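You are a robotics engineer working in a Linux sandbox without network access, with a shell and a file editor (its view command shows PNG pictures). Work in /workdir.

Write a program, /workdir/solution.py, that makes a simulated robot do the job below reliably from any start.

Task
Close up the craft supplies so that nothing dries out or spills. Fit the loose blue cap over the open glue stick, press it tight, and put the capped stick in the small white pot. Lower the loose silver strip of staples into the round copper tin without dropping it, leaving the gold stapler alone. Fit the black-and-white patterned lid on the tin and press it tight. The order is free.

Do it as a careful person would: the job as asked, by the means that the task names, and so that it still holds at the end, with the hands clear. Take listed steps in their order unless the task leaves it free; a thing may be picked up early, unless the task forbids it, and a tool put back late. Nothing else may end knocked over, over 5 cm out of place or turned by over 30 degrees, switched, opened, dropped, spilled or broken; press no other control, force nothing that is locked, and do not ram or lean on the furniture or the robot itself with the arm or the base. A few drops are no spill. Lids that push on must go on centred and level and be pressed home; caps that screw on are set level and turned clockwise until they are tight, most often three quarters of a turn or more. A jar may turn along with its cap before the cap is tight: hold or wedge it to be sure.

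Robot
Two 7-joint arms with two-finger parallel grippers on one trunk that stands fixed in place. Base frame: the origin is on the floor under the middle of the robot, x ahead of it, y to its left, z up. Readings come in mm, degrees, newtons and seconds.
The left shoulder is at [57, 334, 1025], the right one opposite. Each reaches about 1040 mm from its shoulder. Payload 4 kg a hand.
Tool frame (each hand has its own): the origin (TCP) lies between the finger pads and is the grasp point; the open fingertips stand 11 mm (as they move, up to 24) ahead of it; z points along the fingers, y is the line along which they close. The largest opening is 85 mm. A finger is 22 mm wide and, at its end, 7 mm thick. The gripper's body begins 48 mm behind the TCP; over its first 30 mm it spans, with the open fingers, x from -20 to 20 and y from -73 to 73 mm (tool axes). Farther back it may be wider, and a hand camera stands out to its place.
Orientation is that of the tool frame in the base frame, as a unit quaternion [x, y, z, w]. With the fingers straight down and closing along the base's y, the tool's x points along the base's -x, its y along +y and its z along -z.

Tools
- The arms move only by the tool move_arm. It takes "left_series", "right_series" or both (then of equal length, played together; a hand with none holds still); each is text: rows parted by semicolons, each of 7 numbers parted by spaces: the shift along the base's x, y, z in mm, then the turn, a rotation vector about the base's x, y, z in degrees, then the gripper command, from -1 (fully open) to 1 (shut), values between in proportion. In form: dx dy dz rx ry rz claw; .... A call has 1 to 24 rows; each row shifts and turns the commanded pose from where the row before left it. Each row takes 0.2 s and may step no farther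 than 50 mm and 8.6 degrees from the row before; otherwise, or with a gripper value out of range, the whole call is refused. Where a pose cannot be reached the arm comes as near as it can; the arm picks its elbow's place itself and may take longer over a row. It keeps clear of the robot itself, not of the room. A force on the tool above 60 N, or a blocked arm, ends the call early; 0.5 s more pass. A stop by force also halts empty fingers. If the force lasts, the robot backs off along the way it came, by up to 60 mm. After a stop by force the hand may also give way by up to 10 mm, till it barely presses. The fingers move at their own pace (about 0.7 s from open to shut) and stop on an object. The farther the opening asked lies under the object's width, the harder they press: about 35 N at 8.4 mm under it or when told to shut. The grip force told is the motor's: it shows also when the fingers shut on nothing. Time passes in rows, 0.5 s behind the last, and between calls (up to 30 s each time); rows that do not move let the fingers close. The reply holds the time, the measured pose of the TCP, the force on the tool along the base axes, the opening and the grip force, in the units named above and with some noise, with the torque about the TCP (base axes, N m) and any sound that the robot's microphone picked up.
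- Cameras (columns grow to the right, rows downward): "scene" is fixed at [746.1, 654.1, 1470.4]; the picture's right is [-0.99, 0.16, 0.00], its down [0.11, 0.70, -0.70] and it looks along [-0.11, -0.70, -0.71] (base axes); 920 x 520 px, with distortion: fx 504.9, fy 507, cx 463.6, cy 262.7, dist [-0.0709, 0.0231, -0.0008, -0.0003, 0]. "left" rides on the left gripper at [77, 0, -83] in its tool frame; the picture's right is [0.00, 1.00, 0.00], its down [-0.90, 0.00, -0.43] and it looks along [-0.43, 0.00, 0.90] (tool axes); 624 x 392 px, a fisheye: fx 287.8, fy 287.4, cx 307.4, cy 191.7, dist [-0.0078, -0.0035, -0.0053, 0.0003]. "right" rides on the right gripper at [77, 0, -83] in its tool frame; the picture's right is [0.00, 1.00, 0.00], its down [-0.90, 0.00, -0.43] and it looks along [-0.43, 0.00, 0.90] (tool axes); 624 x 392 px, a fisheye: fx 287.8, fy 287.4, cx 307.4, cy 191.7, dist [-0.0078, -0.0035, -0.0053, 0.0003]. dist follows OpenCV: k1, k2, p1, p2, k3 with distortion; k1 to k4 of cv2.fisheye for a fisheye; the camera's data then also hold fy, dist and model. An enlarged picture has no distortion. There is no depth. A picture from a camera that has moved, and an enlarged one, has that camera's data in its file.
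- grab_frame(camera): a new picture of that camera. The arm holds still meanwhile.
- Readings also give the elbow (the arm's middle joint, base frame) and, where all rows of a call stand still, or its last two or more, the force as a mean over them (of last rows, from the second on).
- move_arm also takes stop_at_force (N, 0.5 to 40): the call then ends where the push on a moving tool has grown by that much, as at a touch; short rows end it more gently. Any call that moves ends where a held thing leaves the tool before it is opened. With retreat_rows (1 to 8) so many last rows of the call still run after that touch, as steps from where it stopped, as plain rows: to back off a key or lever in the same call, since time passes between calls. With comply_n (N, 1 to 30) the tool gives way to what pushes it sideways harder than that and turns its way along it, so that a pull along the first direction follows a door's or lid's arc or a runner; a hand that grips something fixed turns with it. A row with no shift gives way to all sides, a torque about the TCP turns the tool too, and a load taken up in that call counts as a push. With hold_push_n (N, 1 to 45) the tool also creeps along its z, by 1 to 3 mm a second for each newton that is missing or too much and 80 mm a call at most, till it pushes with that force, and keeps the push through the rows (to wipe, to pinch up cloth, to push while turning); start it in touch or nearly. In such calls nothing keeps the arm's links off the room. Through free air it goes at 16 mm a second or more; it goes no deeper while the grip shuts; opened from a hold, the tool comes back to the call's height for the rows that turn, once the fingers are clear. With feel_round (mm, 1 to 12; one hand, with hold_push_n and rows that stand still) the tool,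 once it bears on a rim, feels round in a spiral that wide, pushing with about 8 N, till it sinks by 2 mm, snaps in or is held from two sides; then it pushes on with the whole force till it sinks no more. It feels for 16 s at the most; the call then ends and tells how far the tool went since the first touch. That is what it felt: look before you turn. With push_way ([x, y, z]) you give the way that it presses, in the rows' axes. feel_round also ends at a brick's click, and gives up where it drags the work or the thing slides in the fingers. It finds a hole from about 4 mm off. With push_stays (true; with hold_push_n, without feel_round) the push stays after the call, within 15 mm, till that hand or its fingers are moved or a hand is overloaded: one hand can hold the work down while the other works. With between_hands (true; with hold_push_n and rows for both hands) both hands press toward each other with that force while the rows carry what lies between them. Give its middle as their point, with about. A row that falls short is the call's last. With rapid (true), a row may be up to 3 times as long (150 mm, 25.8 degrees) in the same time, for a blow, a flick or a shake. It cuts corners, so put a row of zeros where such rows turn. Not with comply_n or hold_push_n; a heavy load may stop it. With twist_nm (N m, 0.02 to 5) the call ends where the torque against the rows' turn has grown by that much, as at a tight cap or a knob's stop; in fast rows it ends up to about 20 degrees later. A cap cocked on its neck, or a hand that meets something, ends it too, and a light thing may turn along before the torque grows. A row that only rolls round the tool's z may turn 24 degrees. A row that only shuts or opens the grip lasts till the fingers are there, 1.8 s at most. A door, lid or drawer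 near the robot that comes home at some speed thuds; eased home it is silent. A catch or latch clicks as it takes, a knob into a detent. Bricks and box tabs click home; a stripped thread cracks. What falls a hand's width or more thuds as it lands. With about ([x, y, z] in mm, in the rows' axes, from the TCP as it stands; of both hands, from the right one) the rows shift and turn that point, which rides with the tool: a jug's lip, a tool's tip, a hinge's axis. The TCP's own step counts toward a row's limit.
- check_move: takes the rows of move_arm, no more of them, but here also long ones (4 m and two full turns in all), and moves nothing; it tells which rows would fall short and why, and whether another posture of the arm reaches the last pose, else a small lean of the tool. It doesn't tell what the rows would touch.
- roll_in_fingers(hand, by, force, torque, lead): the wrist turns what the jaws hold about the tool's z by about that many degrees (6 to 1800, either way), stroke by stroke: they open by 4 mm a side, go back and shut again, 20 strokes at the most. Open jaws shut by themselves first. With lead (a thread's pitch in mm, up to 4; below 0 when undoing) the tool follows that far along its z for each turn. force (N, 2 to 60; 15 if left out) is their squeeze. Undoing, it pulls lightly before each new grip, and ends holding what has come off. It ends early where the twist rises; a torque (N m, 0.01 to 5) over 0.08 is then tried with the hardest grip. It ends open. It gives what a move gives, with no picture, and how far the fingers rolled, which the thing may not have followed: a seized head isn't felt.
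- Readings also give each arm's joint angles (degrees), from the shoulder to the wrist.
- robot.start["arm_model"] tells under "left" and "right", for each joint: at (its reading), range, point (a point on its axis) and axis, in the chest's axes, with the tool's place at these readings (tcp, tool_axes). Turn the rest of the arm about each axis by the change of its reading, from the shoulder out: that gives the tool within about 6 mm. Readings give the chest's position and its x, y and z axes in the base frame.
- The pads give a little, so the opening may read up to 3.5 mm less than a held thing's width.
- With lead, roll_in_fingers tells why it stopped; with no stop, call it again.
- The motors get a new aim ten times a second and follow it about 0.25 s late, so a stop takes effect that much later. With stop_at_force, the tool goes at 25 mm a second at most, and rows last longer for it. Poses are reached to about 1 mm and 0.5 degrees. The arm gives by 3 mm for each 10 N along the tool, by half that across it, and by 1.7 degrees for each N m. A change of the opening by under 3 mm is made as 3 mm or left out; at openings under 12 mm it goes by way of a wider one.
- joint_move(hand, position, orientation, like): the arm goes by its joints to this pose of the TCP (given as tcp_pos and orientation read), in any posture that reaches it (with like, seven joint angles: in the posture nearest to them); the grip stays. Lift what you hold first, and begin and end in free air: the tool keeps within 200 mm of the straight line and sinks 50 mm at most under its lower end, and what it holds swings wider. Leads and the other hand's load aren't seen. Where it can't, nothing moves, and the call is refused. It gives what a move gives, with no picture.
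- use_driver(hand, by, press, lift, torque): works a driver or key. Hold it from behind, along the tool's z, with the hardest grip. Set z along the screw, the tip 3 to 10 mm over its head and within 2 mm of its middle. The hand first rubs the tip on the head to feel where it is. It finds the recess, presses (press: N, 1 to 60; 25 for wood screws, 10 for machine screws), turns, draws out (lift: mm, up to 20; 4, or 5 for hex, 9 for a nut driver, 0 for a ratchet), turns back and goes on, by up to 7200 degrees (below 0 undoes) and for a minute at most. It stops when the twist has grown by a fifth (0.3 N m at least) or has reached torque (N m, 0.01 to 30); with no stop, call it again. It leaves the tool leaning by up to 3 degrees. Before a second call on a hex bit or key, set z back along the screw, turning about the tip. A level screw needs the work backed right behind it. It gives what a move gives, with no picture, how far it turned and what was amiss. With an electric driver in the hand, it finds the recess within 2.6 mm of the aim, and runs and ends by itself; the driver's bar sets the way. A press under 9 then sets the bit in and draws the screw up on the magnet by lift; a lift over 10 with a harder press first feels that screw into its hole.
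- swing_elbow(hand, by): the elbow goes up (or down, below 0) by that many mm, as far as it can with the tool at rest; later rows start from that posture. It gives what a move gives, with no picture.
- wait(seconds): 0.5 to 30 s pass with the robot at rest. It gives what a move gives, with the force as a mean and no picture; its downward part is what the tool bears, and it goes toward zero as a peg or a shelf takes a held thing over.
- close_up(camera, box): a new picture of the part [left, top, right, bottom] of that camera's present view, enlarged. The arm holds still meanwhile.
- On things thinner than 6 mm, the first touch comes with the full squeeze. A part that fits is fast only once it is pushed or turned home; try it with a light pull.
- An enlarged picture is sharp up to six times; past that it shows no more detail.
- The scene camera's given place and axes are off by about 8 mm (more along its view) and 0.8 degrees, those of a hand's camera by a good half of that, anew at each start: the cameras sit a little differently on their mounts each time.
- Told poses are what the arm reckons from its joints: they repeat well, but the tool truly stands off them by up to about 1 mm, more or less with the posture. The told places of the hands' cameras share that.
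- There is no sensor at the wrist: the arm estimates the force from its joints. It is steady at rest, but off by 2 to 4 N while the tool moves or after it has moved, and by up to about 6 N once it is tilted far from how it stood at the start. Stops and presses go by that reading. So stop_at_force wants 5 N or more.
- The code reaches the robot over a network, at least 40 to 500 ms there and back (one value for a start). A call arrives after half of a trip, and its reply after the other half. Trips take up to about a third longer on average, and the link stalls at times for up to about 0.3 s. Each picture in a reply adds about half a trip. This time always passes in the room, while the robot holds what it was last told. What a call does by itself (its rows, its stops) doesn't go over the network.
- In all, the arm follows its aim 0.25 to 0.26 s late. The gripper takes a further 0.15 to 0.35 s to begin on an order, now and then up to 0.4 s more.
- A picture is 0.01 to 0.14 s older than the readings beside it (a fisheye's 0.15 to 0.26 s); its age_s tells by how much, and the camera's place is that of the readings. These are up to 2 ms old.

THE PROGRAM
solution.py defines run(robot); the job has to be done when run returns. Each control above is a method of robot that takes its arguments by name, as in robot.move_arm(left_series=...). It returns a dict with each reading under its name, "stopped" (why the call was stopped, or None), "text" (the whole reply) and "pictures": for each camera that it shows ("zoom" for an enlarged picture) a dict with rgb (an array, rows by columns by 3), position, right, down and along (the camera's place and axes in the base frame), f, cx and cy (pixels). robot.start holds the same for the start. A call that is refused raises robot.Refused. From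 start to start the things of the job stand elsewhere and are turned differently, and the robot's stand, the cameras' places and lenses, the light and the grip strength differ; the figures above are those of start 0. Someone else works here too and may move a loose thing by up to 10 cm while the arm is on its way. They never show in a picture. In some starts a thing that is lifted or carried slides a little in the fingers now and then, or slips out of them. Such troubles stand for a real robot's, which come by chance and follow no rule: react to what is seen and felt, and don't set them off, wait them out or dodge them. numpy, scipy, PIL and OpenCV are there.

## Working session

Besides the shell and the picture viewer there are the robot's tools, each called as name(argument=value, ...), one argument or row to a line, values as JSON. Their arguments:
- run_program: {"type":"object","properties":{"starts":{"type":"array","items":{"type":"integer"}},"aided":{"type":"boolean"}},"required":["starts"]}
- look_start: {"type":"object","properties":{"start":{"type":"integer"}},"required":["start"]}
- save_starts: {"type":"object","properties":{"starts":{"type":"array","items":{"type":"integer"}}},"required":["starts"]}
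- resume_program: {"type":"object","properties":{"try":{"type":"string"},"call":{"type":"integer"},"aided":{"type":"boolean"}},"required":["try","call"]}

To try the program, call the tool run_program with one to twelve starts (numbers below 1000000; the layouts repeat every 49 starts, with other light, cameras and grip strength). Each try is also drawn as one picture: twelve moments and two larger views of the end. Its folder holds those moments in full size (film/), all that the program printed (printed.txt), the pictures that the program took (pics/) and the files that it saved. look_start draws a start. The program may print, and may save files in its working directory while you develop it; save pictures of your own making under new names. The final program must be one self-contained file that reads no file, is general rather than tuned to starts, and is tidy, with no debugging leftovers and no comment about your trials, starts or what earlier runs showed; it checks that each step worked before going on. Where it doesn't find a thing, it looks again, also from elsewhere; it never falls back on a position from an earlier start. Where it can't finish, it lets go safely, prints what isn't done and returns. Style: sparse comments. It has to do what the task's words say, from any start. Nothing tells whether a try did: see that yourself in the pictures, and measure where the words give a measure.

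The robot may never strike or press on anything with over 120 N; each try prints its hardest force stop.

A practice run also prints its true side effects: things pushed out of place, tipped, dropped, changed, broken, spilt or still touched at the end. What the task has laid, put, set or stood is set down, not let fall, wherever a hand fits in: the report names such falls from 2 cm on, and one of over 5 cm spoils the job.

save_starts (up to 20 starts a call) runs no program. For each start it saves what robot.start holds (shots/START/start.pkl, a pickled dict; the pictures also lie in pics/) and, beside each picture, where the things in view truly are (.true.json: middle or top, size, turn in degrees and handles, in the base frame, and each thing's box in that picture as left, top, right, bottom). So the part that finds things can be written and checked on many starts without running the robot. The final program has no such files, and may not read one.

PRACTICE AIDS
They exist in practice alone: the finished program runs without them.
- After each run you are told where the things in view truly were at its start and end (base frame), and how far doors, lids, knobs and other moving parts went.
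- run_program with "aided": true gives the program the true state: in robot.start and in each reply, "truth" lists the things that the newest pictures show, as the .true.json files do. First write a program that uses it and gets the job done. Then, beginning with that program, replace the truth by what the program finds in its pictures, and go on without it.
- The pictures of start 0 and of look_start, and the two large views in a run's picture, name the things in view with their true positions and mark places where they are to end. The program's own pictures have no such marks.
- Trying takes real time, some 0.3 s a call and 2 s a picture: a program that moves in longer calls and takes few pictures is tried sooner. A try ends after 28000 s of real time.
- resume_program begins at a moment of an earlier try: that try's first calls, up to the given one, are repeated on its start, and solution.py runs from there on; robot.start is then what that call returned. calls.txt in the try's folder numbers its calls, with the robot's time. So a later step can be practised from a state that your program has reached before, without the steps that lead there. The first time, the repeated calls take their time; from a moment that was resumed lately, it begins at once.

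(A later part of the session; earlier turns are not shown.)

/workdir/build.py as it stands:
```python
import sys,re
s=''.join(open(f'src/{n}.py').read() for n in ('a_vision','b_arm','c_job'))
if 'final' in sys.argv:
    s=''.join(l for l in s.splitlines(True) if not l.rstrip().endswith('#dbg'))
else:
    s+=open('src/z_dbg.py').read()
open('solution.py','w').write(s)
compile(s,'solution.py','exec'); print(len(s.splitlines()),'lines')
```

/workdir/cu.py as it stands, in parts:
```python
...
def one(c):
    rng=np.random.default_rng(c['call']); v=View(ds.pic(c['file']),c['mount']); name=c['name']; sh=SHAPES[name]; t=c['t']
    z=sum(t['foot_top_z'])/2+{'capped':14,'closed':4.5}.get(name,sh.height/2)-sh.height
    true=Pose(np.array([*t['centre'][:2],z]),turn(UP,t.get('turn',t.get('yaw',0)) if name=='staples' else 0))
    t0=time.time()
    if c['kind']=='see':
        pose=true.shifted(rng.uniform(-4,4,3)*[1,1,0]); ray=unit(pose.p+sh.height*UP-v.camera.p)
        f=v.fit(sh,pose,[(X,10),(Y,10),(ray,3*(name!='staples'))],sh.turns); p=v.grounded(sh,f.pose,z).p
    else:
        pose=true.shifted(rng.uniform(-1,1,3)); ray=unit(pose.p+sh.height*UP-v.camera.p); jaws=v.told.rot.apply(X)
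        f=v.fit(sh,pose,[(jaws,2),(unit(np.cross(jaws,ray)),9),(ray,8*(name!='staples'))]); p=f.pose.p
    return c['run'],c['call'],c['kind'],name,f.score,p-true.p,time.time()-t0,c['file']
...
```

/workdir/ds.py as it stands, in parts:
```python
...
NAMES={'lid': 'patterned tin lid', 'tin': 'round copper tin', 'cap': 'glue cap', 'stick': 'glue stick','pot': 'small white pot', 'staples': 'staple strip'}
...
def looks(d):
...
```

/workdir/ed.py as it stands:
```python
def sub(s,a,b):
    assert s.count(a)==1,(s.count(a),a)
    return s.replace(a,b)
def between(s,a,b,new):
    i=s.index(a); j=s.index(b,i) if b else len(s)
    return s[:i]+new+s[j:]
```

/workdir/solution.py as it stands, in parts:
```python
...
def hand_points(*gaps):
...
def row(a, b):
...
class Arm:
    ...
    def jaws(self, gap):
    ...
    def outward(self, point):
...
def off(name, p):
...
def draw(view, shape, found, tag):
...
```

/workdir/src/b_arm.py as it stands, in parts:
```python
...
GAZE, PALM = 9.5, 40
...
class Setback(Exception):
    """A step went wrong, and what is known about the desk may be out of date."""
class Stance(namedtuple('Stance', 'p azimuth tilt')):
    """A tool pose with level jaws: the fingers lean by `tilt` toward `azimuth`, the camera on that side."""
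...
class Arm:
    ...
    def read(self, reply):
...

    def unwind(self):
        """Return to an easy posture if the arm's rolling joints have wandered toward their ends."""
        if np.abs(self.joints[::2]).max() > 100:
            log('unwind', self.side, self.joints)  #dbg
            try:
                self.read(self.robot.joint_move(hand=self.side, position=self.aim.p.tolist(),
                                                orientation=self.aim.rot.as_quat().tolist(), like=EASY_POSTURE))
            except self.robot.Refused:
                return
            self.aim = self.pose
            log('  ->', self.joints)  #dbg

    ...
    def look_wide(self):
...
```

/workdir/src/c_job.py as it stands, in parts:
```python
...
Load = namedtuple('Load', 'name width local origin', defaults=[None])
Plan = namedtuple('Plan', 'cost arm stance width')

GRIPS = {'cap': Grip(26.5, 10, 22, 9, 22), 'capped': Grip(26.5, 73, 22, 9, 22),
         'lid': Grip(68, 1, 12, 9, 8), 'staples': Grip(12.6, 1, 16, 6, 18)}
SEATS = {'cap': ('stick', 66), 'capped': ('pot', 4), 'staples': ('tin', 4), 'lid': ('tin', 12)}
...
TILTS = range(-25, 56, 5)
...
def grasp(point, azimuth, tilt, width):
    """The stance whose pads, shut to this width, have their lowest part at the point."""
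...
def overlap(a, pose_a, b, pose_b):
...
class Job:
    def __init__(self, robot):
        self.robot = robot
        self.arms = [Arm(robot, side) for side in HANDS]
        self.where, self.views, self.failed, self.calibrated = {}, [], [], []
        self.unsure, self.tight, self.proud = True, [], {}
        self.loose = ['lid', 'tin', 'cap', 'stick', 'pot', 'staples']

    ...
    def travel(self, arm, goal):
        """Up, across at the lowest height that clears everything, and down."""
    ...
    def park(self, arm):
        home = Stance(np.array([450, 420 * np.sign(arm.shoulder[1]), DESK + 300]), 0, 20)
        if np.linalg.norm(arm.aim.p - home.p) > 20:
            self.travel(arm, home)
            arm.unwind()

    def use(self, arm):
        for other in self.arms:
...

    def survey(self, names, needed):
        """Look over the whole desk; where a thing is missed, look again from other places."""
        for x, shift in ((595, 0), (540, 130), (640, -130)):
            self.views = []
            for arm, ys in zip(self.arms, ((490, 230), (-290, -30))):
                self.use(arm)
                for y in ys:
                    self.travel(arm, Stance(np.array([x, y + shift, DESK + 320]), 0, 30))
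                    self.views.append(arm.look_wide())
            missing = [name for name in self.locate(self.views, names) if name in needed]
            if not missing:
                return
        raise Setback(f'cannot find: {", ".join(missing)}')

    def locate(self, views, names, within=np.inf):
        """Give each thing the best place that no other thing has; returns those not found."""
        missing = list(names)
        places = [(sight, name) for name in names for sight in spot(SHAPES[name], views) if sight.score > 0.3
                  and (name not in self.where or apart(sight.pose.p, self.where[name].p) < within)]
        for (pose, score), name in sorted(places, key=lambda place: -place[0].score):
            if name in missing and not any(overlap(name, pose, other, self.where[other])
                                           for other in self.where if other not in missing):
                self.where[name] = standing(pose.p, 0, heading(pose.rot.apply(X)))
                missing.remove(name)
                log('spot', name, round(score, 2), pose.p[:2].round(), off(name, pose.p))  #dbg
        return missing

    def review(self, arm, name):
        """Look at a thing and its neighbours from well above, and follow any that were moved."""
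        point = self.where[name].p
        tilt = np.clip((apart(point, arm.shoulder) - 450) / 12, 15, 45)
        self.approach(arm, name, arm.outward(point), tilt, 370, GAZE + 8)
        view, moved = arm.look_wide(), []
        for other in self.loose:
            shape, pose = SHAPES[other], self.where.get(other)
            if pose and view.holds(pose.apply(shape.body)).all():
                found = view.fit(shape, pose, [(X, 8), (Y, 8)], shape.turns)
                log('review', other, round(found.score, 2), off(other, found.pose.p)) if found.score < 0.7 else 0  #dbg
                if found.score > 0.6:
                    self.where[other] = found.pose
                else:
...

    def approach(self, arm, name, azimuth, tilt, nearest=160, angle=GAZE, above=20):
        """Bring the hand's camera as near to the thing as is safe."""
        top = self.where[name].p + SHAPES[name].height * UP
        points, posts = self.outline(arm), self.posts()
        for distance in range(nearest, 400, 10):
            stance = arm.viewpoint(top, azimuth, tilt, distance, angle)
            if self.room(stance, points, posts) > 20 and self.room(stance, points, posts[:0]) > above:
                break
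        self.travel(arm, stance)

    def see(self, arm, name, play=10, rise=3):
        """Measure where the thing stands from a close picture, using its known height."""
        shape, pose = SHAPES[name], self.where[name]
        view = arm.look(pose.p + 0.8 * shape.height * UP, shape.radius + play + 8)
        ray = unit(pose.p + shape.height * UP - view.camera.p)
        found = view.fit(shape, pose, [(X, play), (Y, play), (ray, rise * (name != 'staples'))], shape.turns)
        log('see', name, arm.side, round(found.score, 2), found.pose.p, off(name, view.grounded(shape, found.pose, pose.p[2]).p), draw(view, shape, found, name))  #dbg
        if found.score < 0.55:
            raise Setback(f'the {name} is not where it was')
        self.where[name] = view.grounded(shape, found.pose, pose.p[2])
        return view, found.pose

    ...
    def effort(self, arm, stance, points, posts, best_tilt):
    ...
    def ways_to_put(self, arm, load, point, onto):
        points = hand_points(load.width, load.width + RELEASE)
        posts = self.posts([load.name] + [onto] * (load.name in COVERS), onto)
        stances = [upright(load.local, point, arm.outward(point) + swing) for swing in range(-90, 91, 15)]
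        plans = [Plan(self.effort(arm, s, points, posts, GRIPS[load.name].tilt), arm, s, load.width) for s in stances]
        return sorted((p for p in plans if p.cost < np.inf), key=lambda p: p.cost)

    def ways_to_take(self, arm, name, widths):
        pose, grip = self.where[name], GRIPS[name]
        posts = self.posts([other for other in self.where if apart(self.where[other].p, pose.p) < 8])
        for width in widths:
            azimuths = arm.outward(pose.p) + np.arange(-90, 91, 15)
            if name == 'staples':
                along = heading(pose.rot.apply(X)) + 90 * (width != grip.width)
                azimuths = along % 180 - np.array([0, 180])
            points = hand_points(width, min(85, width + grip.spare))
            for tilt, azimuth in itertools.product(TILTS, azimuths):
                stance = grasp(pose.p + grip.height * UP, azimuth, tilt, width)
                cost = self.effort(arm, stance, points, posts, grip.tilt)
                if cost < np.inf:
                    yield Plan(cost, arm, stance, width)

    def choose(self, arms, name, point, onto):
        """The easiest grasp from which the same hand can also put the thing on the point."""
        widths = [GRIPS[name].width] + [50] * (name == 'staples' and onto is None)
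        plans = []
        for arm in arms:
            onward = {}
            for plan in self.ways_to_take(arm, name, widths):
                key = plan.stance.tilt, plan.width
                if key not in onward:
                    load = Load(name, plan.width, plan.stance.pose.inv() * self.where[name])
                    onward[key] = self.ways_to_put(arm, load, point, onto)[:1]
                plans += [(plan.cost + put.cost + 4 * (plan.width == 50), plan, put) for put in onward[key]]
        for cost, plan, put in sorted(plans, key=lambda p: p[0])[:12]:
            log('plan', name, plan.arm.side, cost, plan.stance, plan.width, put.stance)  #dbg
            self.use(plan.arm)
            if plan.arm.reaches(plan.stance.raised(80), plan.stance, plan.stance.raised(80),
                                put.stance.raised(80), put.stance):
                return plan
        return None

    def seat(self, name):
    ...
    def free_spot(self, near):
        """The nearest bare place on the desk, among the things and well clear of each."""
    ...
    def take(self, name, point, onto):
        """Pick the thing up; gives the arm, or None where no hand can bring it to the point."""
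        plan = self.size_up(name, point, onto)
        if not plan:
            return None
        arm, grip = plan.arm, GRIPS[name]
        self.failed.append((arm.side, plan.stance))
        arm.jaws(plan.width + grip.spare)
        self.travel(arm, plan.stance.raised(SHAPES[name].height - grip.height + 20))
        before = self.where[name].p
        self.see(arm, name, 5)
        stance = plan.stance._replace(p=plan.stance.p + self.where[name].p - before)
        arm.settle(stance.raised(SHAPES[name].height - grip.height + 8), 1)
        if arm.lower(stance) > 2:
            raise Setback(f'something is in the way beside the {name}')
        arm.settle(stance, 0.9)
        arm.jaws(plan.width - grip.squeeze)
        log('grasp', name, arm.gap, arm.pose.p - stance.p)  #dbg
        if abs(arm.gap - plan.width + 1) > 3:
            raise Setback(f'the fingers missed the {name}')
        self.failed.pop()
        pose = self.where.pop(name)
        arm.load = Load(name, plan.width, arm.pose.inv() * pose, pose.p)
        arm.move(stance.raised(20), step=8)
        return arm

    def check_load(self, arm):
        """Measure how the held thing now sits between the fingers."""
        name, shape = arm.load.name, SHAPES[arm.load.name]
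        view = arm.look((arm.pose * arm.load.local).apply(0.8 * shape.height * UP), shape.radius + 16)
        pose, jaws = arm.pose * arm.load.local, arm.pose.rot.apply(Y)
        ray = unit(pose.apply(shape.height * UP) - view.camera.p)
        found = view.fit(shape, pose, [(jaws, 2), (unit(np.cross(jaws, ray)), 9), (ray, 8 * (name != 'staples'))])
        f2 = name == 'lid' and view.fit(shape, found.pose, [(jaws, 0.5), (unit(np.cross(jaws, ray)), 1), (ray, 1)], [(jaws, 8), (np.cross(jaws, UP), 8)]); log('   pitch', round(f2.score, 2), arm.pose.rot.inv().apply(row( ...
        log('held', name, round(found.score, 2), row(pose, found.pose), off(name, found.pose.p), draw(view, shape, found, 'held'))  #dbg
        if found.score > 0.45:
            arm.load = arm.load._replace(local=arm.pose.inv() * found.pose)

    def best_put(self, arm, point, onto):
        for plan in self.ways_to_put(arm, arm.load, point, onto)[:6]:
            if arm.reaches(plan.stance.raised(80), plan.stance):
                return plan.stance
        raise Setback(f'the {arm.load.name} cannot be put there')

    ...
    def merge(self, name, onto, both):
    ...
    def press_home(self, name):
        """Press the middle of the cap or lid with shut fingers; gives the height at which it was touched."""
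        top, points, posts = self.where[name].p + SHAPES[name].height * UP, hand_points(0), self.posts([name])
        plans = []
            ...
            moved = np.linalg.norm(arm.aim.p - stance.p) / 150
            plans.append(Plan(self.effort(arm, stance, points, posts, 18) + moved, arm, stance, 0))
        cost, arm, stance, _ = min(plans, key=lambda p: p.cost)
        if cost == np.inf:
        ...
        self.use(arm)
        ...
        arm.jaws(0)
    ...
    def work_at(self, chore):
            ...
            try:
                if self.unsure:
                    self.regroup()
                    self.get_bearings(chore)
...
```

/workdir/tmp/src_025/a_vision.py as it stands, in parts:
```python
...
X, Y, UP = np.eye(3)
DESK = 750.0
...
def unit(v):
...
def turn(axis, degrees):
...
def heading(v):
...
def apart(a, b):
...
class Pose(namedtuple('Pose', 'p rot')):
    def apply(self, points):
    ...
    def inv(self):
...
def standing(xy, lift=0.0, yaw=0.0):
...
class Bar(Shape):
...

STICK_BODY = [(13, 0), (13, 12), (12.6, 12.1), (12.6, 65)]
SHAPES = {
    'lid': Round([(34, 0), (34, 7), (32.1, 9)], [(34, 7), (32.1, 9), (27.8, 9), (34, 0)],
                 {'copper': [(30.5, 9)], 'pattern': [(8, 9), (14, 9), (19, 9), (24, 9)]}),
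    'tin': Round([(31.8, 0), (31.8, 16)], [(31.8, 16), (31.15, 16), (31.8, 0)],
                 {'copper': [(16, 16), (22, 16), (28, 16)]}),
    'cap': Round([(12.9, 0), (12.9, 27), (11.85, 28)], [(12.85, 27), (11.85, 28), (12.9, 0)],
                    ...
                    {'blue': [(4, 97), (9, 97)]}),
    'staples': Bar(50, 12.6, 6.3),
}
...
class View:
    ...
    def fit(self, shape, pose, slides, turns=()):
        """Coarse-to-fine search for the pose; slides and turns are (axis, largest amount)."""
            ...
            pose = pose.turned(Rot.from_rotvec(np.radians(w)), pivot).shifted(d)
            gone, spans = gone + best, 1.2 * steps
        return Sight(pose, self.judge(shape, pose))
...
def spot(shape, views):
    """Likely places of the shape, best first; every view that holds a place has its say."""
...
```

```bash
cd /workdir && mkdir -p tmp/v1 && python3 - <<'E'
from ed import *
s=open('src/a_vision.py').read()
s=sub(s,"gone, spans = gone + best, 1.2 * steps","gone, spans = gone + best, (3 if blur > 2.5 else 1.5) * steps")
open('tmp/v1/a_vision.py','w').write(s)
E
python3 cu.py tmp/v1 025 028 029
```

```text
held cap 37 mean 0.908 <.8: 4 sd [1.19 1.09 1.55] t 0.39 ['29_38@97 0.37', '25_17@104 0.60', '29_38@111 0.62']
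held capped 36 mean 0.887 <.8: 4 sd [1.   1.11 1.22] t 0.39 ['25_17@161 0.44', '25_11@166 0.63', '29_28@149 0.75']
held lid 42 mean 0.899 <.8: 1 sd [1.04 1.05 0.52] t 0.25 ['28_12@239 0.70', '25_13@241 0.85', '29_40@231 0.85']
held staples 36 mean 0.915 <.8: 6 sd [0.99 0.97 0.65] t 0.14 ['28_26@222 0.60', '25_21@197 0.63', '28_11@191 0.71']
see cap 72 mean 0.991 <.8: 0 sd [1.09 1.18 0.  ] t 0.33 ['29_34@83 0.97', '28_18@87 0.98', '28_27@102 0.98']
see capped 144 mean 0.962 <.8: 1 sd [0.93 1.19 0.  ] t 0.35 ['25_13@112 0.78', '25_19@115 0.84', '28_25@112 0.86']
see closed 23 mean 0.902 <.8: 0 sd [1.07 1.11 0.  ] t 0.27 ['25_20@256 0.84', '29_36@270 0.86', '28_11@239 0.86']
see lid 68 mean 0.907 <.8: 4 sd [0.89 0.94 0.  ] t 0.30 ['28_22@219 0.76', '25_22@224 0.77', '29_34@212 0.78']
see pot 72 mean 0.904 <.8: 2 sd [0.85 1.17 0.  ] t 0.26 ['28_11@163 0.75', '29_32@152 0.76', '28_24@166 0.80']
see staples 111 mean 0.993 <.8: 1 sd [0.96 1.03 0.  ] t 0.35 ['28_28@216 0.80', '29_42@179 0.80', '28_28@220 0.91']
see stick 38 mean 0.881 <.8: 0 sd [1.17 1.28 0.  ] t 0.40 ['25_20@101 0.83', '25_10@99 0.85', '25_11@96 0.85']
see tin 106 mean 0.985 <.8: 0 sd [1.   1.05 0.  ] t 0.27 ['25_20@216 0.93', '29_28@186 0.94', '29_35@234 0.95']
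```

```bash
cd /workdir && sed -i 's/\[(jaws,2),/[(jaws,4.5),/' cu.py && python3 cu.py tmp/v1 025 028 029 | head -4; python3 cu.py tmp/src_025 025 028 029 | head -4
```

```text
held cap 37 mean 0.950 <.8: 0 sd [1.23 1.21 0.46] t 0.44 ['29_36@98 0.92', '25_22@105 0.92', '28_26@104 0.92']
held capped 36 mean 0.904 <.8: 2 sd [0.98 1.22 0.49] t 0.44 ['29_28@149 0.75', '25_12@161 0.80', '28_12@159 0.82']
held lid 42 mean 0.907 <.8: 0 sd [1.05 1.11 0.5 ] t 0.31 ['25_13@241 0.85', '29_40@231 0.86', '25_24@239 0.87']
held staples 36 mean 0.937 <.8: 2 sd [1.09 1.15 0.66] t 0.15 ['28_11@191 0.71', '25_19@199 0.73', '29_39@193 0.80']
held cap 37 mean 0.950 <.8: 0 sd [1.23 1.21 0.46] t 0.21 ['29_36@98 0.92', '25_22@105 0.92', '28_26@104 0.92']
held capped 36 mean 0.905 <.8: 2 sd [0.98 1.22 0.47] t 0.20 ['29_28@149 0.75', '25_12@161 0.80', '28_12@159 0.82']
held lid 42 mean 0.907 <.8: 0 sd [1.05 1.11 0.5 ] t 0.20 ['25_13@241 0.85', '29_40@231 0.86', '25_24@239 0.87']
held staples 36 mean 0.934 <.8: 2 sd [1.09 1.11 0.65] t 0.13 ['28_11@191 0.71', '25_19@199 0.73', '29_39@193 0.80']
```

```bash
cd /workdir && cp tmp/v1/a_vision.py src/a_vision.py && python3 - <<'E'
from ed import *
s=open('src/c_job.py').read()
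s=sub(s,"Plan = namedtuple('Plan', 'cost arm stance width')","Plan = namedtuple('Plan', 'cost arm stance width opening', defaults=[0, 0])")
s=between(s,"    def ways_to_take(self, arm, name, widths):","    def choose(",'''    def ways_to_take(self, arm, name, lengthwise):
        """The strip may be taken somewhat askew, as the closing jaws turn it straight."""
        pose, grip = self.where[name], GRIPS[name]
        posts = self.posts([other for other in self.where if apart(self.where[other].p, pose.p) < 8])
        kinds = [(grip.width, 0, arm.outward(pose.p) + np.arange(-90, 91, 15))]
        if name == 'staples':
            along = heading(pose.rot.apply(X)) % 180
            kinds = [(grip.width, abs(skew), along + skew - np.array([0, 180])) for skew in range(-30, 31, 15)]
            kinds += [(STRIP_LENGTH, 0, along + np.array([-270, -90, 90]))] * lengthwise
        for width, skew, azimuths in kinds:
            opening = min(85, width + grip.spare + 0.4 * skew)
            points = hand_points(width, opening)
            for tilt, azimuth in itertools.product(TILTS, azimuths):
                stance = grasp(pose.p + grip.height * UP, azimuth, tilt, width)
                cost = self.effort(arm, stance, points, posts, grip.tilt) + (skew / 12) ** 2
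                if cost < np.inf:
                    yield Plan(cost + 4 * (width == STRIP_LENGTH), arm, stance, width, opening)

''')
s=sub(s,'''        widths = [GRIPS[name].width] + [50] * (name == 'staples' and onto is None)
''','')
s=sub(s,"for plan in self.ways_to_take(arm, name, widths):","for plan in self.ways_to_take(arm, name, onto is None):")
s=sub(s,"plan.cost + put.cost + 4 * (plan.width == 50), plan","plan.cost + put.cost, plan")
s=sub(s,"GRIPS[load.name].tilt), arm, s, load.width) for s","GRIPS[load.name].tilt), arm, s) for s")
s=sub(s,"+ moved, arm, stance, 0))\n        cost, arm, stance, _ = min(plans, key=lambda p: p.cost)","+ moved, arm, stance))\n        cost, arm, stance, *_ = min(plans, key=lambda p: p.cost)")
s=sub(s,"arm.jaws(plan.width + grip.spare)","arm.jaws(plan.opening)")
s=sub(s,'''        pose = self.where.pop(name)
        arm.load = Load(name, plan.width, arm.pose.inv() * pose, pose.p)
''','''        pose = Pose(self.where.pop(name).p, turn(UP, stance.azimuth + 90 * (plan.width == STRIP_LENGTH)))
        arm.load = Load(name, plan.width, arm.pose.inv() * pose, pose.p)
''')
s=between(s,"        found = view.fit(shape, pose, [(jaws, 2)","    def best_put(",'''        slides = [(jaws, 4.5), (unit(np.cross(jaws, ray)), 9), (ray, 8 * (name != 'staples'))]
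        found = view.fit(shape, pose, slides, shape.turns)
        if found.score < 0.8 and name != 'staples':
            swung = view.fit(shape, found.pose, [(axis, 3) for axis, _ in slides], [(jaws, 14)])
            log('   swung', found.score, swung.score, row(found.pose, swung.pose))  #dbg
            found = swung if swung.score > found.score + 0.12 else found
        log('held', name, round(found.score, 2), row(pose, found.pose), off(name, found.pose.p), draw(view, shape, found, 'held'))  #dbg
        if found.score > 0.5:
            arm.load = arm.load._replace(local=arm.pose.inv() * found.pose)

''')
open('src/c_job.py','w').write(s)
s=open('src/a_vision.py').read()
s=sub(s,"STICK_BODY = ","STRIP_LENGTH = 50\nSTICK_BODY = ")
s=sub(s,"Bar(50, 12.6, 6.3)","Bar(STRIP_LENGTH, 12.6, 6.3)")
open('src/a_vision.py','w').write(s)
E
python3 build.py; cat > mc.py <<'E'
"""planner feasibility on random layouts"""
import pickle,sys,glob,numpy as np
exec(open('solution.py').read())
log=lambda *a: None
from multiprocessing import Pool
import ds
class R:
    start=pickle.load(open('shots/0/start.pkl','rb'))
    Refused=Exception
Arm.reaches=lambda *a: True
Job.use=lambda *a: None
class V:
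    def holds(s,p): return np.ones(len(p),bool)
    def plain(s,p): return (p[:,0]>s.edge)*1.0
def layouts():
    seen={}
    for d in sorted(glob.glob('runs/02[3-9]*')+glob.glob('runs/0[3-9]*')):
        try: L=ds.looks(d)[:4]
        except OSError: continue
        T={}
        for e in L:
            for t in e['truth']: T[t['name']]=t
        T.setdefault('small white pot',T.get('white cup'))
        if all(T.get(v) for v in ds.NAMES.values()):
            seen[int(d.split('start')[1])%49]={k:(*T[v].get('centre',T[v].get('top'))[:2],T[v]['yaw']) for k,v in ds.NAMES.items()}
    return seen
def solve(lay):
    job=Job(R()); job.where={k:standing(v[:2],0,v[2]) for k,v in lay.items()}
    v=V(); v.edge=min(p[0] for p in lay.values())-20; job.views=[v]; out=[]
    def cost(name,point,onto):
        p=job.choose(job.arms,name,point,onto)
        if not p: return None,None
        return p,p.cost+job.ways_to_put(p.arm,Load(name,p.width,p.stance.pose.inv()*job.where[name]),point,onto)[0].cost
    for name,both in (('cap','capped'),('capped','potted'),('staples','tin'),('lid','closed')):
        p,c=cost(name,*job.seat(name))
        if p: out.append('%s %.0f'%(name[:4],c))
        else:
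            try: point=job.free_spot(np.array([600,0.2*job.seat(name)[0][1]]))
            except Setback: out.append(name+' NOSPOT!!'); break
            p,c=cost(name,point,None)
            if not p: out.append(name+' FAIL!!'); break
            job.where[name]=standing(point); p,c2=cost(name,*job.seat(name))
            if not p: out.append(name+' FAIL2!!'); break
            out.append('%s %.0f+%.0f'%(name[:4],c,c2))
        job.merge(name,SEATS[name][0],both)
    return out
def perturbed(i):
    rng=np.random.default_rng(i); keys=sorted(LAY); lay=dict(LAY[keys[i%len(keys)]]); edge=min(p[0] for p in lay.values())
    while True:
        new={k:(v[0]+rng.uniform(-25,25),v[1]+rng.uniform(-25,25),rng.uniform(0,360)) for k,v in lay.items()}
        k=rng.choice(['staples','staples','stick','pot','tin','cap','lid']); a=rng.uniform(0,7); r=rng.uniform(30,100)
        new[k]=(new[k][0]+r*np.cos(a),new[k][1]+r*np.sin(a),new[k][2])
        ok=all(apart(new[a],new[b])>SHAPES[a].radius+SHAPES[b].radius+12 for a in new for b in new if a<b) and all(edge-10<p[0]<930 for p in new.values())
        if ok: return i,{k:np.round(v).astype(int).tolist() for k,v in new.items()},solve(new)
LAY=layouts()
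if __name__=='__main__':
    with Pool(2) as P:
        if sys.argv[1]=='real':
            for k,r in zip(sorted(LAY),P.imap(solve,[LAY[k] for k in sorted(LAY)])): print(k,*r,end=' | ')
        else:
            n=0
            for i,lay,r in P.imap(perturbed,range(int(sys.argv[1]),int(sys.argv[2]))):
                if '!!' in ' '.join(r): print(i,r,lay); n+=1
            print('fails',n)
E
time python3 mc.py real
```

```text
1224 lines
2 cap 0 capp 3 stap 7 lid 0 | 4 cap 0 capp 1 stap 21 lid 0 | 6 cap 2 capp 1 stap 7 lid 0 | 8 cap 1 capp 6 stap 7 lid 0 | 10 cap 0 capp 1 stap 7 lid 0 | 11 cap 0 capp 1 stap 7 lid 1 | 12 cap 0 capp 1 stap 12 lid 0 | 13 cap 1 capp 1 stap 15 lid 0 | 15 cap 1 capp 1 stap 10 lid 1 | 16 cap 0 capp 1 stap 7 lid 0 | 17 cap 0 capp 1 stap 8 lid 0 | 18 cap 3 capp 1 stap 7 lid 0 | 19 cap 2 capp 3 stap 7 lid 0 | 20 cap 0 capp 1 stap 7 lid 1 | 21 cap 0 capp 2 stap 9 lid 0 | 22 cap 0 capp 1 stap 7 lid 0 | 23 cap 0 capp 4 stap 7 lid 0 | 24 cap 0 capp 3 stap 7 lid 5 | 25 cap 2 capp 3 stap 7 lid 4 | 26 cap 0 capp 1 stap 16 lid 0 | 27 cap 1 capp 1 stap 7 lid 0 | 28 cap 0 capp 1 stap 16 lid 0 | 30 cap 1 capp 2 stap 13 lid 0 | 31 cap 0 capp 2 stap 7 lid 4 | 32 cap 0 capp 6 stap 9 lid 1 | 33 cap 0 capp 1 stap 12 lid 0 | 34 cap 2 capp 1 stap 9 lid 0 | 35 cap 0 capp 2 stap 7 lid 0 | 36 cap 0 capp 2 stap 7 lid 0 | 37 cap 0 capp 3 stap 7 lid 1 | 38 cap 0 capp 1 stap 12 lid 0 | 39 cap 0 capp 2 stap 9 lid 0 | 40 cap 0 capp 1 stap 13 lid 0 | 41 cap 0 capp 1 stap 10 lid 0 | 42 cap 0 capp 2 stap 10 lid 0 | 
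real	0m8.707s
user	0m16.847s
sys	0m0.092s
```

```bash
cd /workdir && time python3 mc.py 0 600 | cut -c1-260
```

```text
372 ['cap 1', 'capp 2', 'staples FAIL!!'] {'lid': [672, 290, 328], 'tin': [794, 247, 163], 'cap': [795, -227, 1], 'stick': [820, -6, 250], 'pot': [675, 48, 89], 'staples': [786, 71, 35]}
fails 1
real	2m20.611s
user	4m38.072s
sys	0m0.202s
```

```bash
cd /workdir && python3 - <<'E'
from ed import *
s=open('src/c_job.py').read()
s=sub(s,"        self.where, self.views, self.failed, self.calibrated = {}, [], [], []\n",
"        self.where, self.views, self.failed, self.refuted, self.calibrated = {}, [], [], [], []\n")
s=between(s,"    def survey(self, names, needed):","    def approach(",'''    def survey(self, names, needed):
        """Look over the whole desk; where a thing is missed, look again from other places."""
        for x, shift in ((595, 0), (540, 130), (640, -130)):
            self.views = []
            for arm, ys in zip(self.arms, ((490, 230), (-290, -30))):
                self.use(arm)
                for y in ys:
                    self.travel(arm, Stance(np.array([x, y + shift, DESK + 320]), 0, 30))
                    self.views.append(arm.look_wide())
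            names = self.locate(self.views, names)
            if not set(names) & set(needed):
                return
        self.refuted = []
        raise Setback(f'cannot find: {", ".join(name for name in names if name in needed)}')

    def locate(self, views, names, within=np.inf):
        """Give each thing the best place that no other thing has; returns those not found."""
        missing = list(names)
        places = [(sight, name) for name in names for sight in spot(SHAPES[name], views) if sight.score > 0.3
                  and (name not in self.where or apart(sight.pose.p, self.where[name].p) < within)
                  and not any(other == name and apart(p, sight.pose.p) < 15 for other, p in self.refuted)]
        for (pose, score), name in sorted(places, key=lambda place: -place[0].score):
            if name in missing and not any(overlap(name, pose, other, self.where[other])
                                           for other in self.where if other not in missing):
                self.where[name] = standing(pose.p, 0, heading(pose.rot.apply(X)))
                missing.remove(name)
                log('spot', name, round(score, 2), pose.p[:2].round(), off(name, pose.p))  #dbg
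        return missing

    def review(self, arm, name):
        """Look at a thing and its neighbours from well above, and follow any that were moved."""
        point = self.where[name].p
        azimuth, tilt = arm.outward(point), np.clip((apart(point, arm.shoulder) - 450) / 12, 15, 45)
        self.approach(arm, name, azimuth, tilt, 370, GAZE + 8)
        view, moved = arm.look_wide(), []
        for other in self.loose:
            shape, pose = SHAPES[other], self.where.get(other)
            if pose and view.holds(pose.apply(shape.body)).all():
                found = view.fit(shape, pose, [(X, 8), (Y, 8)], shape.turns)
                log('review', other, round(found.score, 2), off(other, found.pose.p)) if found.score < 0.7 else 0  #dbg
                if found.score > 0.6:
                    self.where[other] = found.pose
                else:
                    moved.append(other)
        self.locate([view], moved, 140)
        arm.unwind(85)
        if name in moved:
            self.approach(arm, name, azimuth, tilt, 240, above=120)
            self.see(arm, name, 18)

''')
s=sub(s,'''        if found.score < 0.55:
''','''        if found.score < 0.55:
            self.refuted.append((name, pose.p))
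''')
s=sub(s,"            arm.unwind()\n\n    def use","            arm.unwind(40)\n\n    def use")
s=sub(s,"                if self.unsure:\n","                if self.unsure or any(name in self.loose and name not in self.where for name in chore):\n")
open('src/c_job.py','w').write(s)
s=open('src/b_arm.py').read()
s=sub(s,'''    def unwind(self):
        """Return to an easy posture if the arm's rolling joints have wandered toward their ends."""
        if np.abs(self.joints[::2]).max() > 100:
''','''    def unwind(self, limit):
        """Return to an easy posture, elbow up, if the arm's rolling joints have wandered."""
        if np.abs(self.joints[:6:2]).max() > limit or abs(self.joints[6]) > 100:
''')
open('src/b_arm.py','w').write(s)
E
python3 build.py; grep -h -A1 unwind runs/029_*/log.txt | grep -v "^--" | cut -c1-110 | head -30
```

```text
1230 lines
13 26s unwind left [108.5   1.8 131.8 110.6 -11.5  52.6  28.4]
14 33s   -> [ 16.9  -0.9  34.7 110.2  -7.   51.5  21.1]
64 107s unwind left [  71.5   12.4  105.9  110.8  152.6  -58.  -135.4]
65 119s   -> [ -7.   -0.2  10.5 109.7  -7.3  51.5  21.1]
63 91s unwind left [  72.3   11.7  105.4  110.7  153.8  -57.4 -137.1]
64 103s   -> [  0.8  -0.2  18.6 109.6  -7.3  51.9  21.2]
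234 435s unwind right [105.5 -57.7  55.6 109.9  62.2  92.7 -49.5]
235 437s    STOP stopped (right hand): the arm was blocked; the commanded pose is now the measured one
249 473s unwind right [105.1 -57.6  55.8 110.3  61.9  92.  -49.2]
250 480s   -> [ -6.8  -0.1  11.  109.5  -7.5  51.8  21.4]
13 26s unwind left [110.1   1.9 133.6 110.7 -11.7  52.4  28.8]
14 32s   -> [ 15.8  -0.9  33.5 110.2  -7.1  51.5  21.1]
190 279s unwind right [ 89.9   3.7 114.2 110.6 -13.8  53.3  30.6]
191 286s   -> [ 19.6  -0.6  37.6 109.9  -7.4  52.   21.7]
```

```bash
cd /workdir && sed -i 's/arm.unwind(40)/arm.unwind(60)/' src/c_job.py && python3 build.py
```

```text
1230 lines
```

run_program(
  starts=[32,38,43,44,45,46,47,48,49,50,52,54],
)

```text
start 32: the program ran to its end; ended at 454 s after 369 calls; force stops 0; side effects: none; picture: runs/030_start32/film.png
truly, at the start (base frame, mm): glue stick middle [673.0, -131.0, 790.0], turned 123.0 degrees; white cup top [908.0, -36.0, 754.0], turned 125.0 degrees; staple strip middle [662.0, 151.0, 753.0], turned -82.0 degrees; copper tin top [824.0, 420.0, 751.0], turned 72.0 degrees; round copper tin middle [824.0, 420.0, 758.0], turned 72.0 degrees; patterned tin lid middle [710.0, 251.0, 754.0], turned -90.0 degrees
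truly, at the end (base frame, mm): glue stick middle [908.0, -37.0, 794.0], turned 124.0 degrees; white cup top [908.0, -36.0, 754.0], turned 125.0 degrees; staple strip middle [830.0, 418.0, 757.0], turned 6.0 degrees; copper tin top [831.0, 419.0, 751.0], turned 71.0 degrees; round copper tin middle [831.0, 419.0, 758.0], turned 71.0 degrees
truly, parts that move: bead page marker turns from -100 (shut) to 100 (open) degrees: 0.4 at the start, 0.4 to 0.4 on the way, 0.4 at the end; bead page marker turns from -100 (shut) to 100 (open) degrees: 0.4 at the start, 0.4 to 0.4 on the way, 0.4 at the end; bead page marker turns from -100 (shut) to 100 (open) degrees: 0.4 at the start, 0.4 to 0.4 on the way, 0.4 at the end

start 38: the program ran to its end; ended at 422 s after 261 calls; force stops 0; side effects: none; picture: runs/030_start38/film.png
truly, at the start (base frame, mm): glue stick middle [712.0, 106.0, 790.0], turned 92.0 degrees; white cup top [806.0, 184.0, 754.0], turned -156.0 degrees; staple strip middle [837.0, 298.0, 753.0], turned 108.0 degrees; copper tin top [732.0, 576.0, 751.0], turned 167.0 degrees; round copper tin middle [732.0, 576.0, 758.0], turned 167.0 degrees; patterned tin lid middle [660.0, 354.0, 754.0], turned -90.0 degrees
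truly, at the end (base frame, mm): glue stick middle [807.0, 185.0, 794.0], turned 101.0 degrees; white cup top [806.0, 184.0, 754.0], turned -156.0 degrees; staple strip middle [732.0, 577.0, 757.0], turned -159.0 degrees; copper tin top [733.0, 577.0, 751.0], turned 167.0 degrees; round copper tin middle [733.0, 577.0, 758.0], turned 167.0 degrees; patterned tin lid middle [733.0, 577.0, 765.0], turned -71.0 degrees
truly, parts that move: bead page marker turns from -100 (shut) to 100 (open) degrees: 0.4 at the start, 0.4 to 0.4 on the way, 0.4 at the end; bead page marker turns from -100 (shut) to 100 (open) degrees: 0.4 at the start, 0.4 to 0.4 on the way, 0.4 at the end; squared page turns from 0 (shut) to 180 (open) degrees: 180 at the start, 180 to 180 on the way, 180 at the end; journal front cover turns from 0 (shut) to 180 (open) degrees: 180 at the start, 180 to 180 on the way, 180 at the end

start 43: the program ran to its end; ended at 345 s after 270 calls; force stops 0; side effects: none; picture: runs/030_start43/film.png
truly, at the start (base frame, mm): glue stick middle [696.0, -11.0, 790.0], turned -172.0 degrees; white cup top [797.0, 84.0, 754.0], turned 148.0 degrees; staple strip middle [635.0, 224.0, 753.0], turned -37.0 degrees; copper tin top [811.0, 279.0, 751.0], turned 122.0 degrees; round copper tin middle [811.0, 279.0, 758.0], turned 122.0 degrees
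truly, at the end (base frame, mm): glue stick middle [798.0, 85.0, 794.0], turned -163.0 degrees; white cup top [797.0, 84.0, 754.0], turned 148.0 degrees; staple strip middle [813.0, 277.0, 757.0], turned -5.0 degrees; copper tin top [813.0, 278.0, 751.0], turned 121.0 degrees; round copper tin middle [813.0, 278.0, 758.0], turned 121.0 degrees
truly, parts that move: squared page turns from 0 (shut) to 180 (open) degrees: 180 at the start, 180 to 180 on the way, 180 at the end; journal front cover turns from 0 (shut) to 180 (open) degrees: 180 at the start, 180 to 180 on the way, 180 at the end; bead page marker turns from -100 (shut) to 100 (open) degrees: 0.4 at the start, 0.4 to 0.4 on the way, 0.4 at the end; bead page marker turns from -100 (shut) to 100 (open) degrees: 0.4 at the start, 0.4 to 0.4 on the way, 0.4 at the end; checked page turns from 0 (shut) to 180 (open) degrees: -0 at the start, -0 to -0 on the way, -0 at the end; tea-stained page turns from 0 (shut) to 180 (open) degrees: -0 at the start, -0 to -0 on the way, -0 at the end

start 44: the program ran to its end; ended at 371 s after 268 calls; force stops 0; side effects: none; picture: runs/030_start44/film.png
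truly, at the start (base frame, mm): glue stick middle [793.0, -315.0, 790.0], turned -7.0 degrees; white cup top [688.0, -67.0, 754.0], turned -87.0 degrees; staple strip middle [787.0, -19.0, 753.0], turned 94.0 degrees; copper tin top [850.0, 251.0, 751.0], turned -84.0 degrees; round copper tin middle [850.0, 251.0, 758.0], turned -84.0 degrees
truly, at the end (base frame, mm): glue stick middle [687.0, -70.0, 794.0], turned 15.0 degrees; white cup top [688.0, -67.0, 754.0], turned -87.0 degrees; staple strip middle [853.0, 249.0, 757.0], turned 172.0 degrees; copper tin top [853.0, 250.0, 751.0], turned -86.0 degrees; round copper tin middle [853.0, 250.0, 758.0], turned -86.0 degrees
truly, parts that move: bead page marker turns from -100 (shut) to 100 (open) degrees: 0.4 at the start, 0.4 to 0.4 on the way, 0.4 at the end; bead page marker turns from -100 (shut) to 100 (open) degrees: 0.4 at the start, 0.4 to 0.4 on the way, 0.4 at the end; squared page turns from 0 (shut) to 180 (open) degrees: 180 at the start, 180 to 180 on the way, 180 at the end; journal front cover turns from 0 (shut) to 180 (open) degrees: 180 at the start, 180 to 180 on the way, 180 at the end; bead page marker turns from -100 (shut) to 100 (open) degrees: 0.4 at the start, 0.4 to 0.4 on the way, 0.4 at the end

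start 45: the program ran to its end; ended at 338 s after 267 calls; force stops 0; side effects: none; picture: runs/030_start45/film.png
truly, at the start (base frame, mm): glue stick middle [744.0, -346.0, 790.0], turned 141.0 degrees; white cup top [738.0, -27.0, 754.0], turned -130.0 degrees; staple strip middle [803.0, -118.0, 753.0], turned -107.0 degrees; copper tin top [628.0, -43.0, 751.0], turned 176.0 degrees; round copper tin middle [628.0, -43.0, 758.0], turned 176.0 degrees; patterned tin lid middle [660.0, 100.0, 754.0], turned -90.0 degrees
truly, at the end (base frame, mm): glue stick middle [738.0, -27.0, 794.0], turned 167.0 degrees; white cup top [738.0, -27.0, 754.0], turned -130.0 degrees; copper tin top [629.0, -44.0, 751.0], turned 177.0 degrees; round copper tin middle [629.0, -44.0, 758.0], turned 177.0 degrees
truly, parts that move: bead page marker turns from -100 (shut) to 100 (open) degrees: 0.4 at the start, 0.4 to 0.4 on the way, 0.4 at the end; squared page turns from 0 (shut) to 180 (open) degrees: 180 at the start, 180 to 180 on the way, 180 at the end; journal front cover turns from 0 (shut) to 180 (open) degrees: 180 at the start, 180 to 180 on the way, 180 at the end

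start 46: the program ran to its end; ended at 405 s after 283 calls; force stops 0; side effects: none; picture: runs/030_start46/film.png
truly, at the start (base frame, mm): glue stick middle [567.0, -245.0, 790.0], turned 122.0 degrees; white cup top [689.0, -15.0, 754.0], turned -88.0 degrees; staple strip middle [775.0, 244.0, 753.0], turned 90.0 degrees; copper tin top [578.0, 328.0, 751.0], turned -86.0 degrees; round copper tin middle [578.0, 328.0, 758.0], turned -86.0 degrees; small white pot middle [689.0, -15.0, 785.0], turned -88.0 degrees; patterned tin lid middle [610.0, 182.0, 754.0], turned -90.0 degrees; glue cap middle [730.0, -240.0, 764.0], turned -90.0 degrees
truly, at the end (base frame, mm): glue stick middle [688.0, -16.0, 794.0], turned 139.0 degrees; white cup top [689.0, -15.0, 754.0], turned -88.0 degrees; staple strip middle [581.0, 328.0, 757.0], turned 177.0 degrees; copper tin top [580.0, 328.0, 751.0], turned -88.0 degrees; round copper tin middle [580.0, 328.0, 758.0], turned -88.0 degrees; patterned tin lid middle [580.0, 328.0, 765.0], turned -75.0 degrees
truly, parts that move: bead page marker turns from -100 (shut) to 100 (open) degrees: 0.4 at the start, 0.4 to 0.4 on the way, 0.4 at the end; bead page marker turns from -100 (shut) to 100 (open) degrees: 0.4 at the start, 0.4 to 0.4 on the way, 0.4 at the end
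the staples is not where it was

start 47: the program ran to its end; ended at 384 s after 290 calls; force stops 0; side effects: none; picture: runs/030_start47/film.png
truly, at the start (base frame, mm): glue stick middle [741.0, -281.0, 790.0], turned -23.0 degrees; white cup top [763.0, -46.0, 754.0], turned -117.0 degrees; staple strip middle [857.0, -160.0, 753.0], turned 21.0 degrees; copper tin top [772.0, 227.0, 751.0], turned 88.0 degrees; round copper tin middle [772.0, 227.0, 758.0], turned 88.0 degrees; patterned tin lid middle [660.0, 71.0, 754.0], turned -90.0 degrees
truly, at the end (base frame, mm): glue stick middle [763.0, -48.0, 794.0], turned -5.0 degrees; white cup top [763.0, -46.0, 754.0], turned -117.0 degrees; copper tin top [774.0, 226.0, 751.0], turned 88.0 degrees; round copper tin middle [774.0, 226.0, 758.0], turned 88.0 degrees
truly, parts that move: bead page marker turns from -100 (shut) to 100 (open) degrees: 0.4 at the start, 0.4 to 0.4 on the way, 0.4 at the end; bead page marker turns from -100 (shut) to 100 (open) degrees: 0.4 at the start, 0.4 to 0.4 on the way, 0.4 at the end; squared page turns from 0 (shut) to 180 (open) degrees: 180 at the start, 180 to 180 on the way, 180 at the end; journal front cover turns from 0 (shut) to 180 (open) degrees: 180 at the start, 180 to 180 on the way, 180 at the end
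the staples is not where it was

start 48: the program ran to its end; ended at 405 s after 260 calls; force stops 0; side effects: none; picture: runs/030_start48/film.png
truly, at the start (base frame, mm): glue stick middle [719.0, -376.0, 790.0], turned 144.0 degrees; white cup top [894.0, -78.0, 754.0], turned -29.0 degrees; staple strip middle [901.0, -165.0, 753.0], turned 28.0 degrees; copper tin top [795.0, 216.0, 751.0], turned 27.0 degrees; round copper tin middle [795.0, 216.0, 758.0], turned 27.0 degrees; patterned tin lid middle [710.0, -2.0, 754.0], turned -90.0 degrees
truly, at the end (base frame, mm): glue stick middle [894.0, -79.0, 794.0], turned 165.0 degrees; white cup top [894.0, -78.0, 754.0], turned -29.0 degrees; copper tin top [797.0, 215.0, 751.0], turned 29.0 degrees; round copper tin middle [797.0, 215.0, 758.0], turned 29.0 degrees
truly, parts that move: bead page marker turns from -100 (shut) to 100 (open) degrees: 0.4 at the start, 0.4 to 0.4 on the way, 0.4 at the end; bead page marker turns from -100 (shut) to 100 (open) degrees: 0.4 at the start, 0.4 to 0.4 on the way, 0.4 at the end; tea-stained page turns from 0 (shut) to 180 (open) degrees: -0 at the start, -0 to -0 on the way, -0 at the end; blue page turns from 0 (shut) to 180 (open) degrees: -0 at the start, -0 to -0 on the way, -0 at the end; bead page marker turns from -100 (shut) to 100 (open) degrees: 0.4 at the start, 0.4 to 0.4 on the way, 0.4 at the end; journal front cover turns from 0 (shut) to 180 (open) degrees: 180 at the start, 180 to 180 on the way, 180 at the end; squared page turns from 0 (shut) to 180 (open) degrees: 180 at the start, 180 to 180 on the way, 180 at the end; checked page turns from 0 (shut) to 180 (open) degrees: -0 at the start, -0 to -0 on the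 way, -0 at the end

start 49: the program ran to its end; ended at 377 s after 272 calls; force stops 0; side effects: none; picture: runs/030_start49/film.png
truly, at the start (base frame, mm): glue stick middle [807.0, 57.0, 790.0], turned 172.0 degrees; white cup top [822.0, 153.0, 754.0], turned 167.0 degrees; staple strip middle [784.0, -3.0, 753.0], turned 85.0 degrees; copper tin top [907.0, 279.0, 751.0], turned 64.0 degrees; round copper tin middle [907.0, 279.0, 758.0], turned 64.0 degrees; patterned tin lid middle [710.0, 261.0, 754.0], turned -90.0 degrees
truly, at the end (base frame, mm): glue stick middle [821.0, 153.0, 794.0], turned 180.0 degrees; white cup top [822.0, 153.0, 754.0], turned 167.0 degrees; copper tin top [911.0, 278.0, 751.0], turned 64.0 degrees; round copper tin middle [911.0, 278.0, 758.0], turned 64.0 degrees
truly, parts that move: bead page marker turns from -100 (shut) to 100 (open) degrees: 0.4 at the start, 0.4 to 0.4 on the way, 0.4 at the end; bead page marker turns from -100 (shut) to 100 (open) degrees: 0.4 at the start, 0.4 to 0.4 on the way, 0.4 at the end; squared page turns from 0 (shut) to 180 (open) degrees: 180 at the start, 180 to 180 on the way, 180 at the end; journal front cover turns from 0 (shut) to 180 (open) degrees: 180 at the start, 180 to 180 on the way, 180 at the end

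start 50: the program ran to its end; ended at 345 s after 269 calls; force stops 0; side effects: none; picture: runs/030_start50/film.png
truly, at the start (base frame, mm): glue stick middle [646.0, 12.0, 790.0], turned 63.0 degrees; white cup top [813.0, -38.0, 754.0], turned -168.0 degrees; staple strip middle [741.0, -105.0, 753.0], turned -17.0 degrees; copper tin top [660.0, 434.0, 751.0], turned 140.0 degrees; round copper tin middle [660.0, 434.0, 758.0], turned 140.0 degrees; patterned tin lid middle [660.0, 224.0, 754.0], turned -90.0 degrees
truly, at the end (base frame, mm): glue stick middle [811.0, -38.0, 794.0], turned 54.0 degrees; white cup top [813.0, -38.0, 754.0], turned -168.0 degrees; staple strip middle [661.0, 435.0, 757.0], turned 10.0 degrees; copper tin top [662.0, 434.0, 751.0], turned 141.0 degrees; round copper tin middle [662.0, 434.0, 758.0], turned 141.0 degrees; patterned tin lid middle [662.0, 434.0, 765.0], turned -72.0 degrees
truly, parts that move: bead page marker turns from -100 (shut) to 100 (open) degrees: 0.4 at the start, 0.4 to 0.4 on the way, 0.4 at the end; bead page marker turns from -100 (shut) to 100 (open) degrees: 0.4 at the start, 0.4 to 0.4 on the way, 0.4 at the end; bead page marker turns from -100 (shut) to 100 (open) degrees: 0.4 at the start, 0.4 to 0.4 on the way, 0.4 at the end

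start 52: the program ran to its end; ended at 362 s after 266 calls; force stops 0; side effects: none; picture: runs/030_start52/film.png
truly, at the start (base frame, mm): glue stick middle [656.0, -253.0, 790.0], turned -6.0 degrees; staple strip middle [588.0, 182.0, 753.0], turned -39.0 degrees; copper tin top [791.0, 284.0, 751.0], turned 0.0 degrees; round copper tin middle [791.0, 284.0, 758.0], turned 0.0 degrees; patterned tin lid middle [691.0, 190.0, 754.0], turned -90.0 degrees; small white pot middle [713.0, 56.0, 785.0], turned -6.0 degrees
truly, at the end (base frame, mm): glue stick middle [713.0, 57.0, 794.0], turned 18.0 degrees; white cup top [713.0, 56.0, 754.0], turned -6.0 degrees; staple strip middle [793.0, 285.0, 757.0], turned -5.0 degrees; copper tin top [793.0, 284.0, 751.0], turned -1.0 degrees; round copper tin middle [793.0, 284.0, 758.0], turned -1.0 degrees
truly, parts that move: bead page marker turns from -100 (shut) to 100 (open) degrees: 0.4 at the start, 0.4 to 0.4 on the way, 0.4 at the end; bead page marker turns from -100 (shut) to 100 (open) degrees: 0.4 at the start, 0.4 to 0.4 on the way, 0.4 at the end; squared page turns from 0 (shut) to 180 (open) degrees: 180 at the start, 180 to 180 on the way, 180 at the end; journal front cover turns from 0 (shut) to 180 (open) degrees: 180 at the start, 180 to 180 on the way, 180 at the end

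start 54: the program ran to its end; ended at 368 s after 274 calls; force stops 0; side effects: none; picture: runs/030_start54/film.png
truly, at the start (base frame, mm): glue stick middle [652.0, 12.0, 790.0], turned -71.0 degrees; white cup top [846.0, 11.0, 754.0], turned 176.0 degrees; staple strip middle [819.0, -127.0, 753.0], turned 122.0 degrees; copper tin top [720.0, 202.0, 751.0], turned -7.0 degrees; round copper tin middle [720.0, 202.0, 758.0], turned -7.0 degrees
truly, at the end (base frame, mm): glue stick middle [845.0, 13.0, 794.0], turned -65.0 degrees; white cup top [846.0, 11.0, 754.0], turned 176.0 degrees; copper tin top [722.0, 200.0, 751.0], turned -6.0 degrees; round copper tin middle [722.0, 200.0, 758.0], turned -6.0 degrees
truly, parts that move: squared page turns from 0 (shut) to 180 (open) degrees: 180 at the start, 180 to 180 on the way, 180 at the end; journal front cover turns from 0 (shut) to 180 (open) degrees: 180 at the start, 180 to 180 on the way, 180 at the end; bead page marker turns from -100 (shut) to 100 (open) degrees: 0.4 at the start, 0.4 to 0.4 on the way, 0.4 at the end; bead page marker turns from -100 (shut) to 100 (open) degrees: 0.4 at the start, 0.4 to 0.4 on the way, 0.4 at the end; checked page turns from 0 (shut) to 180 (open) degrees: -0 at the start, -0 to -0 on the way, -0 at the end; tea-stained page turns from 0 (shut) to 180 (open) degrees: -0 at the start, -0 to -0 on the way, -0 at the end
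```

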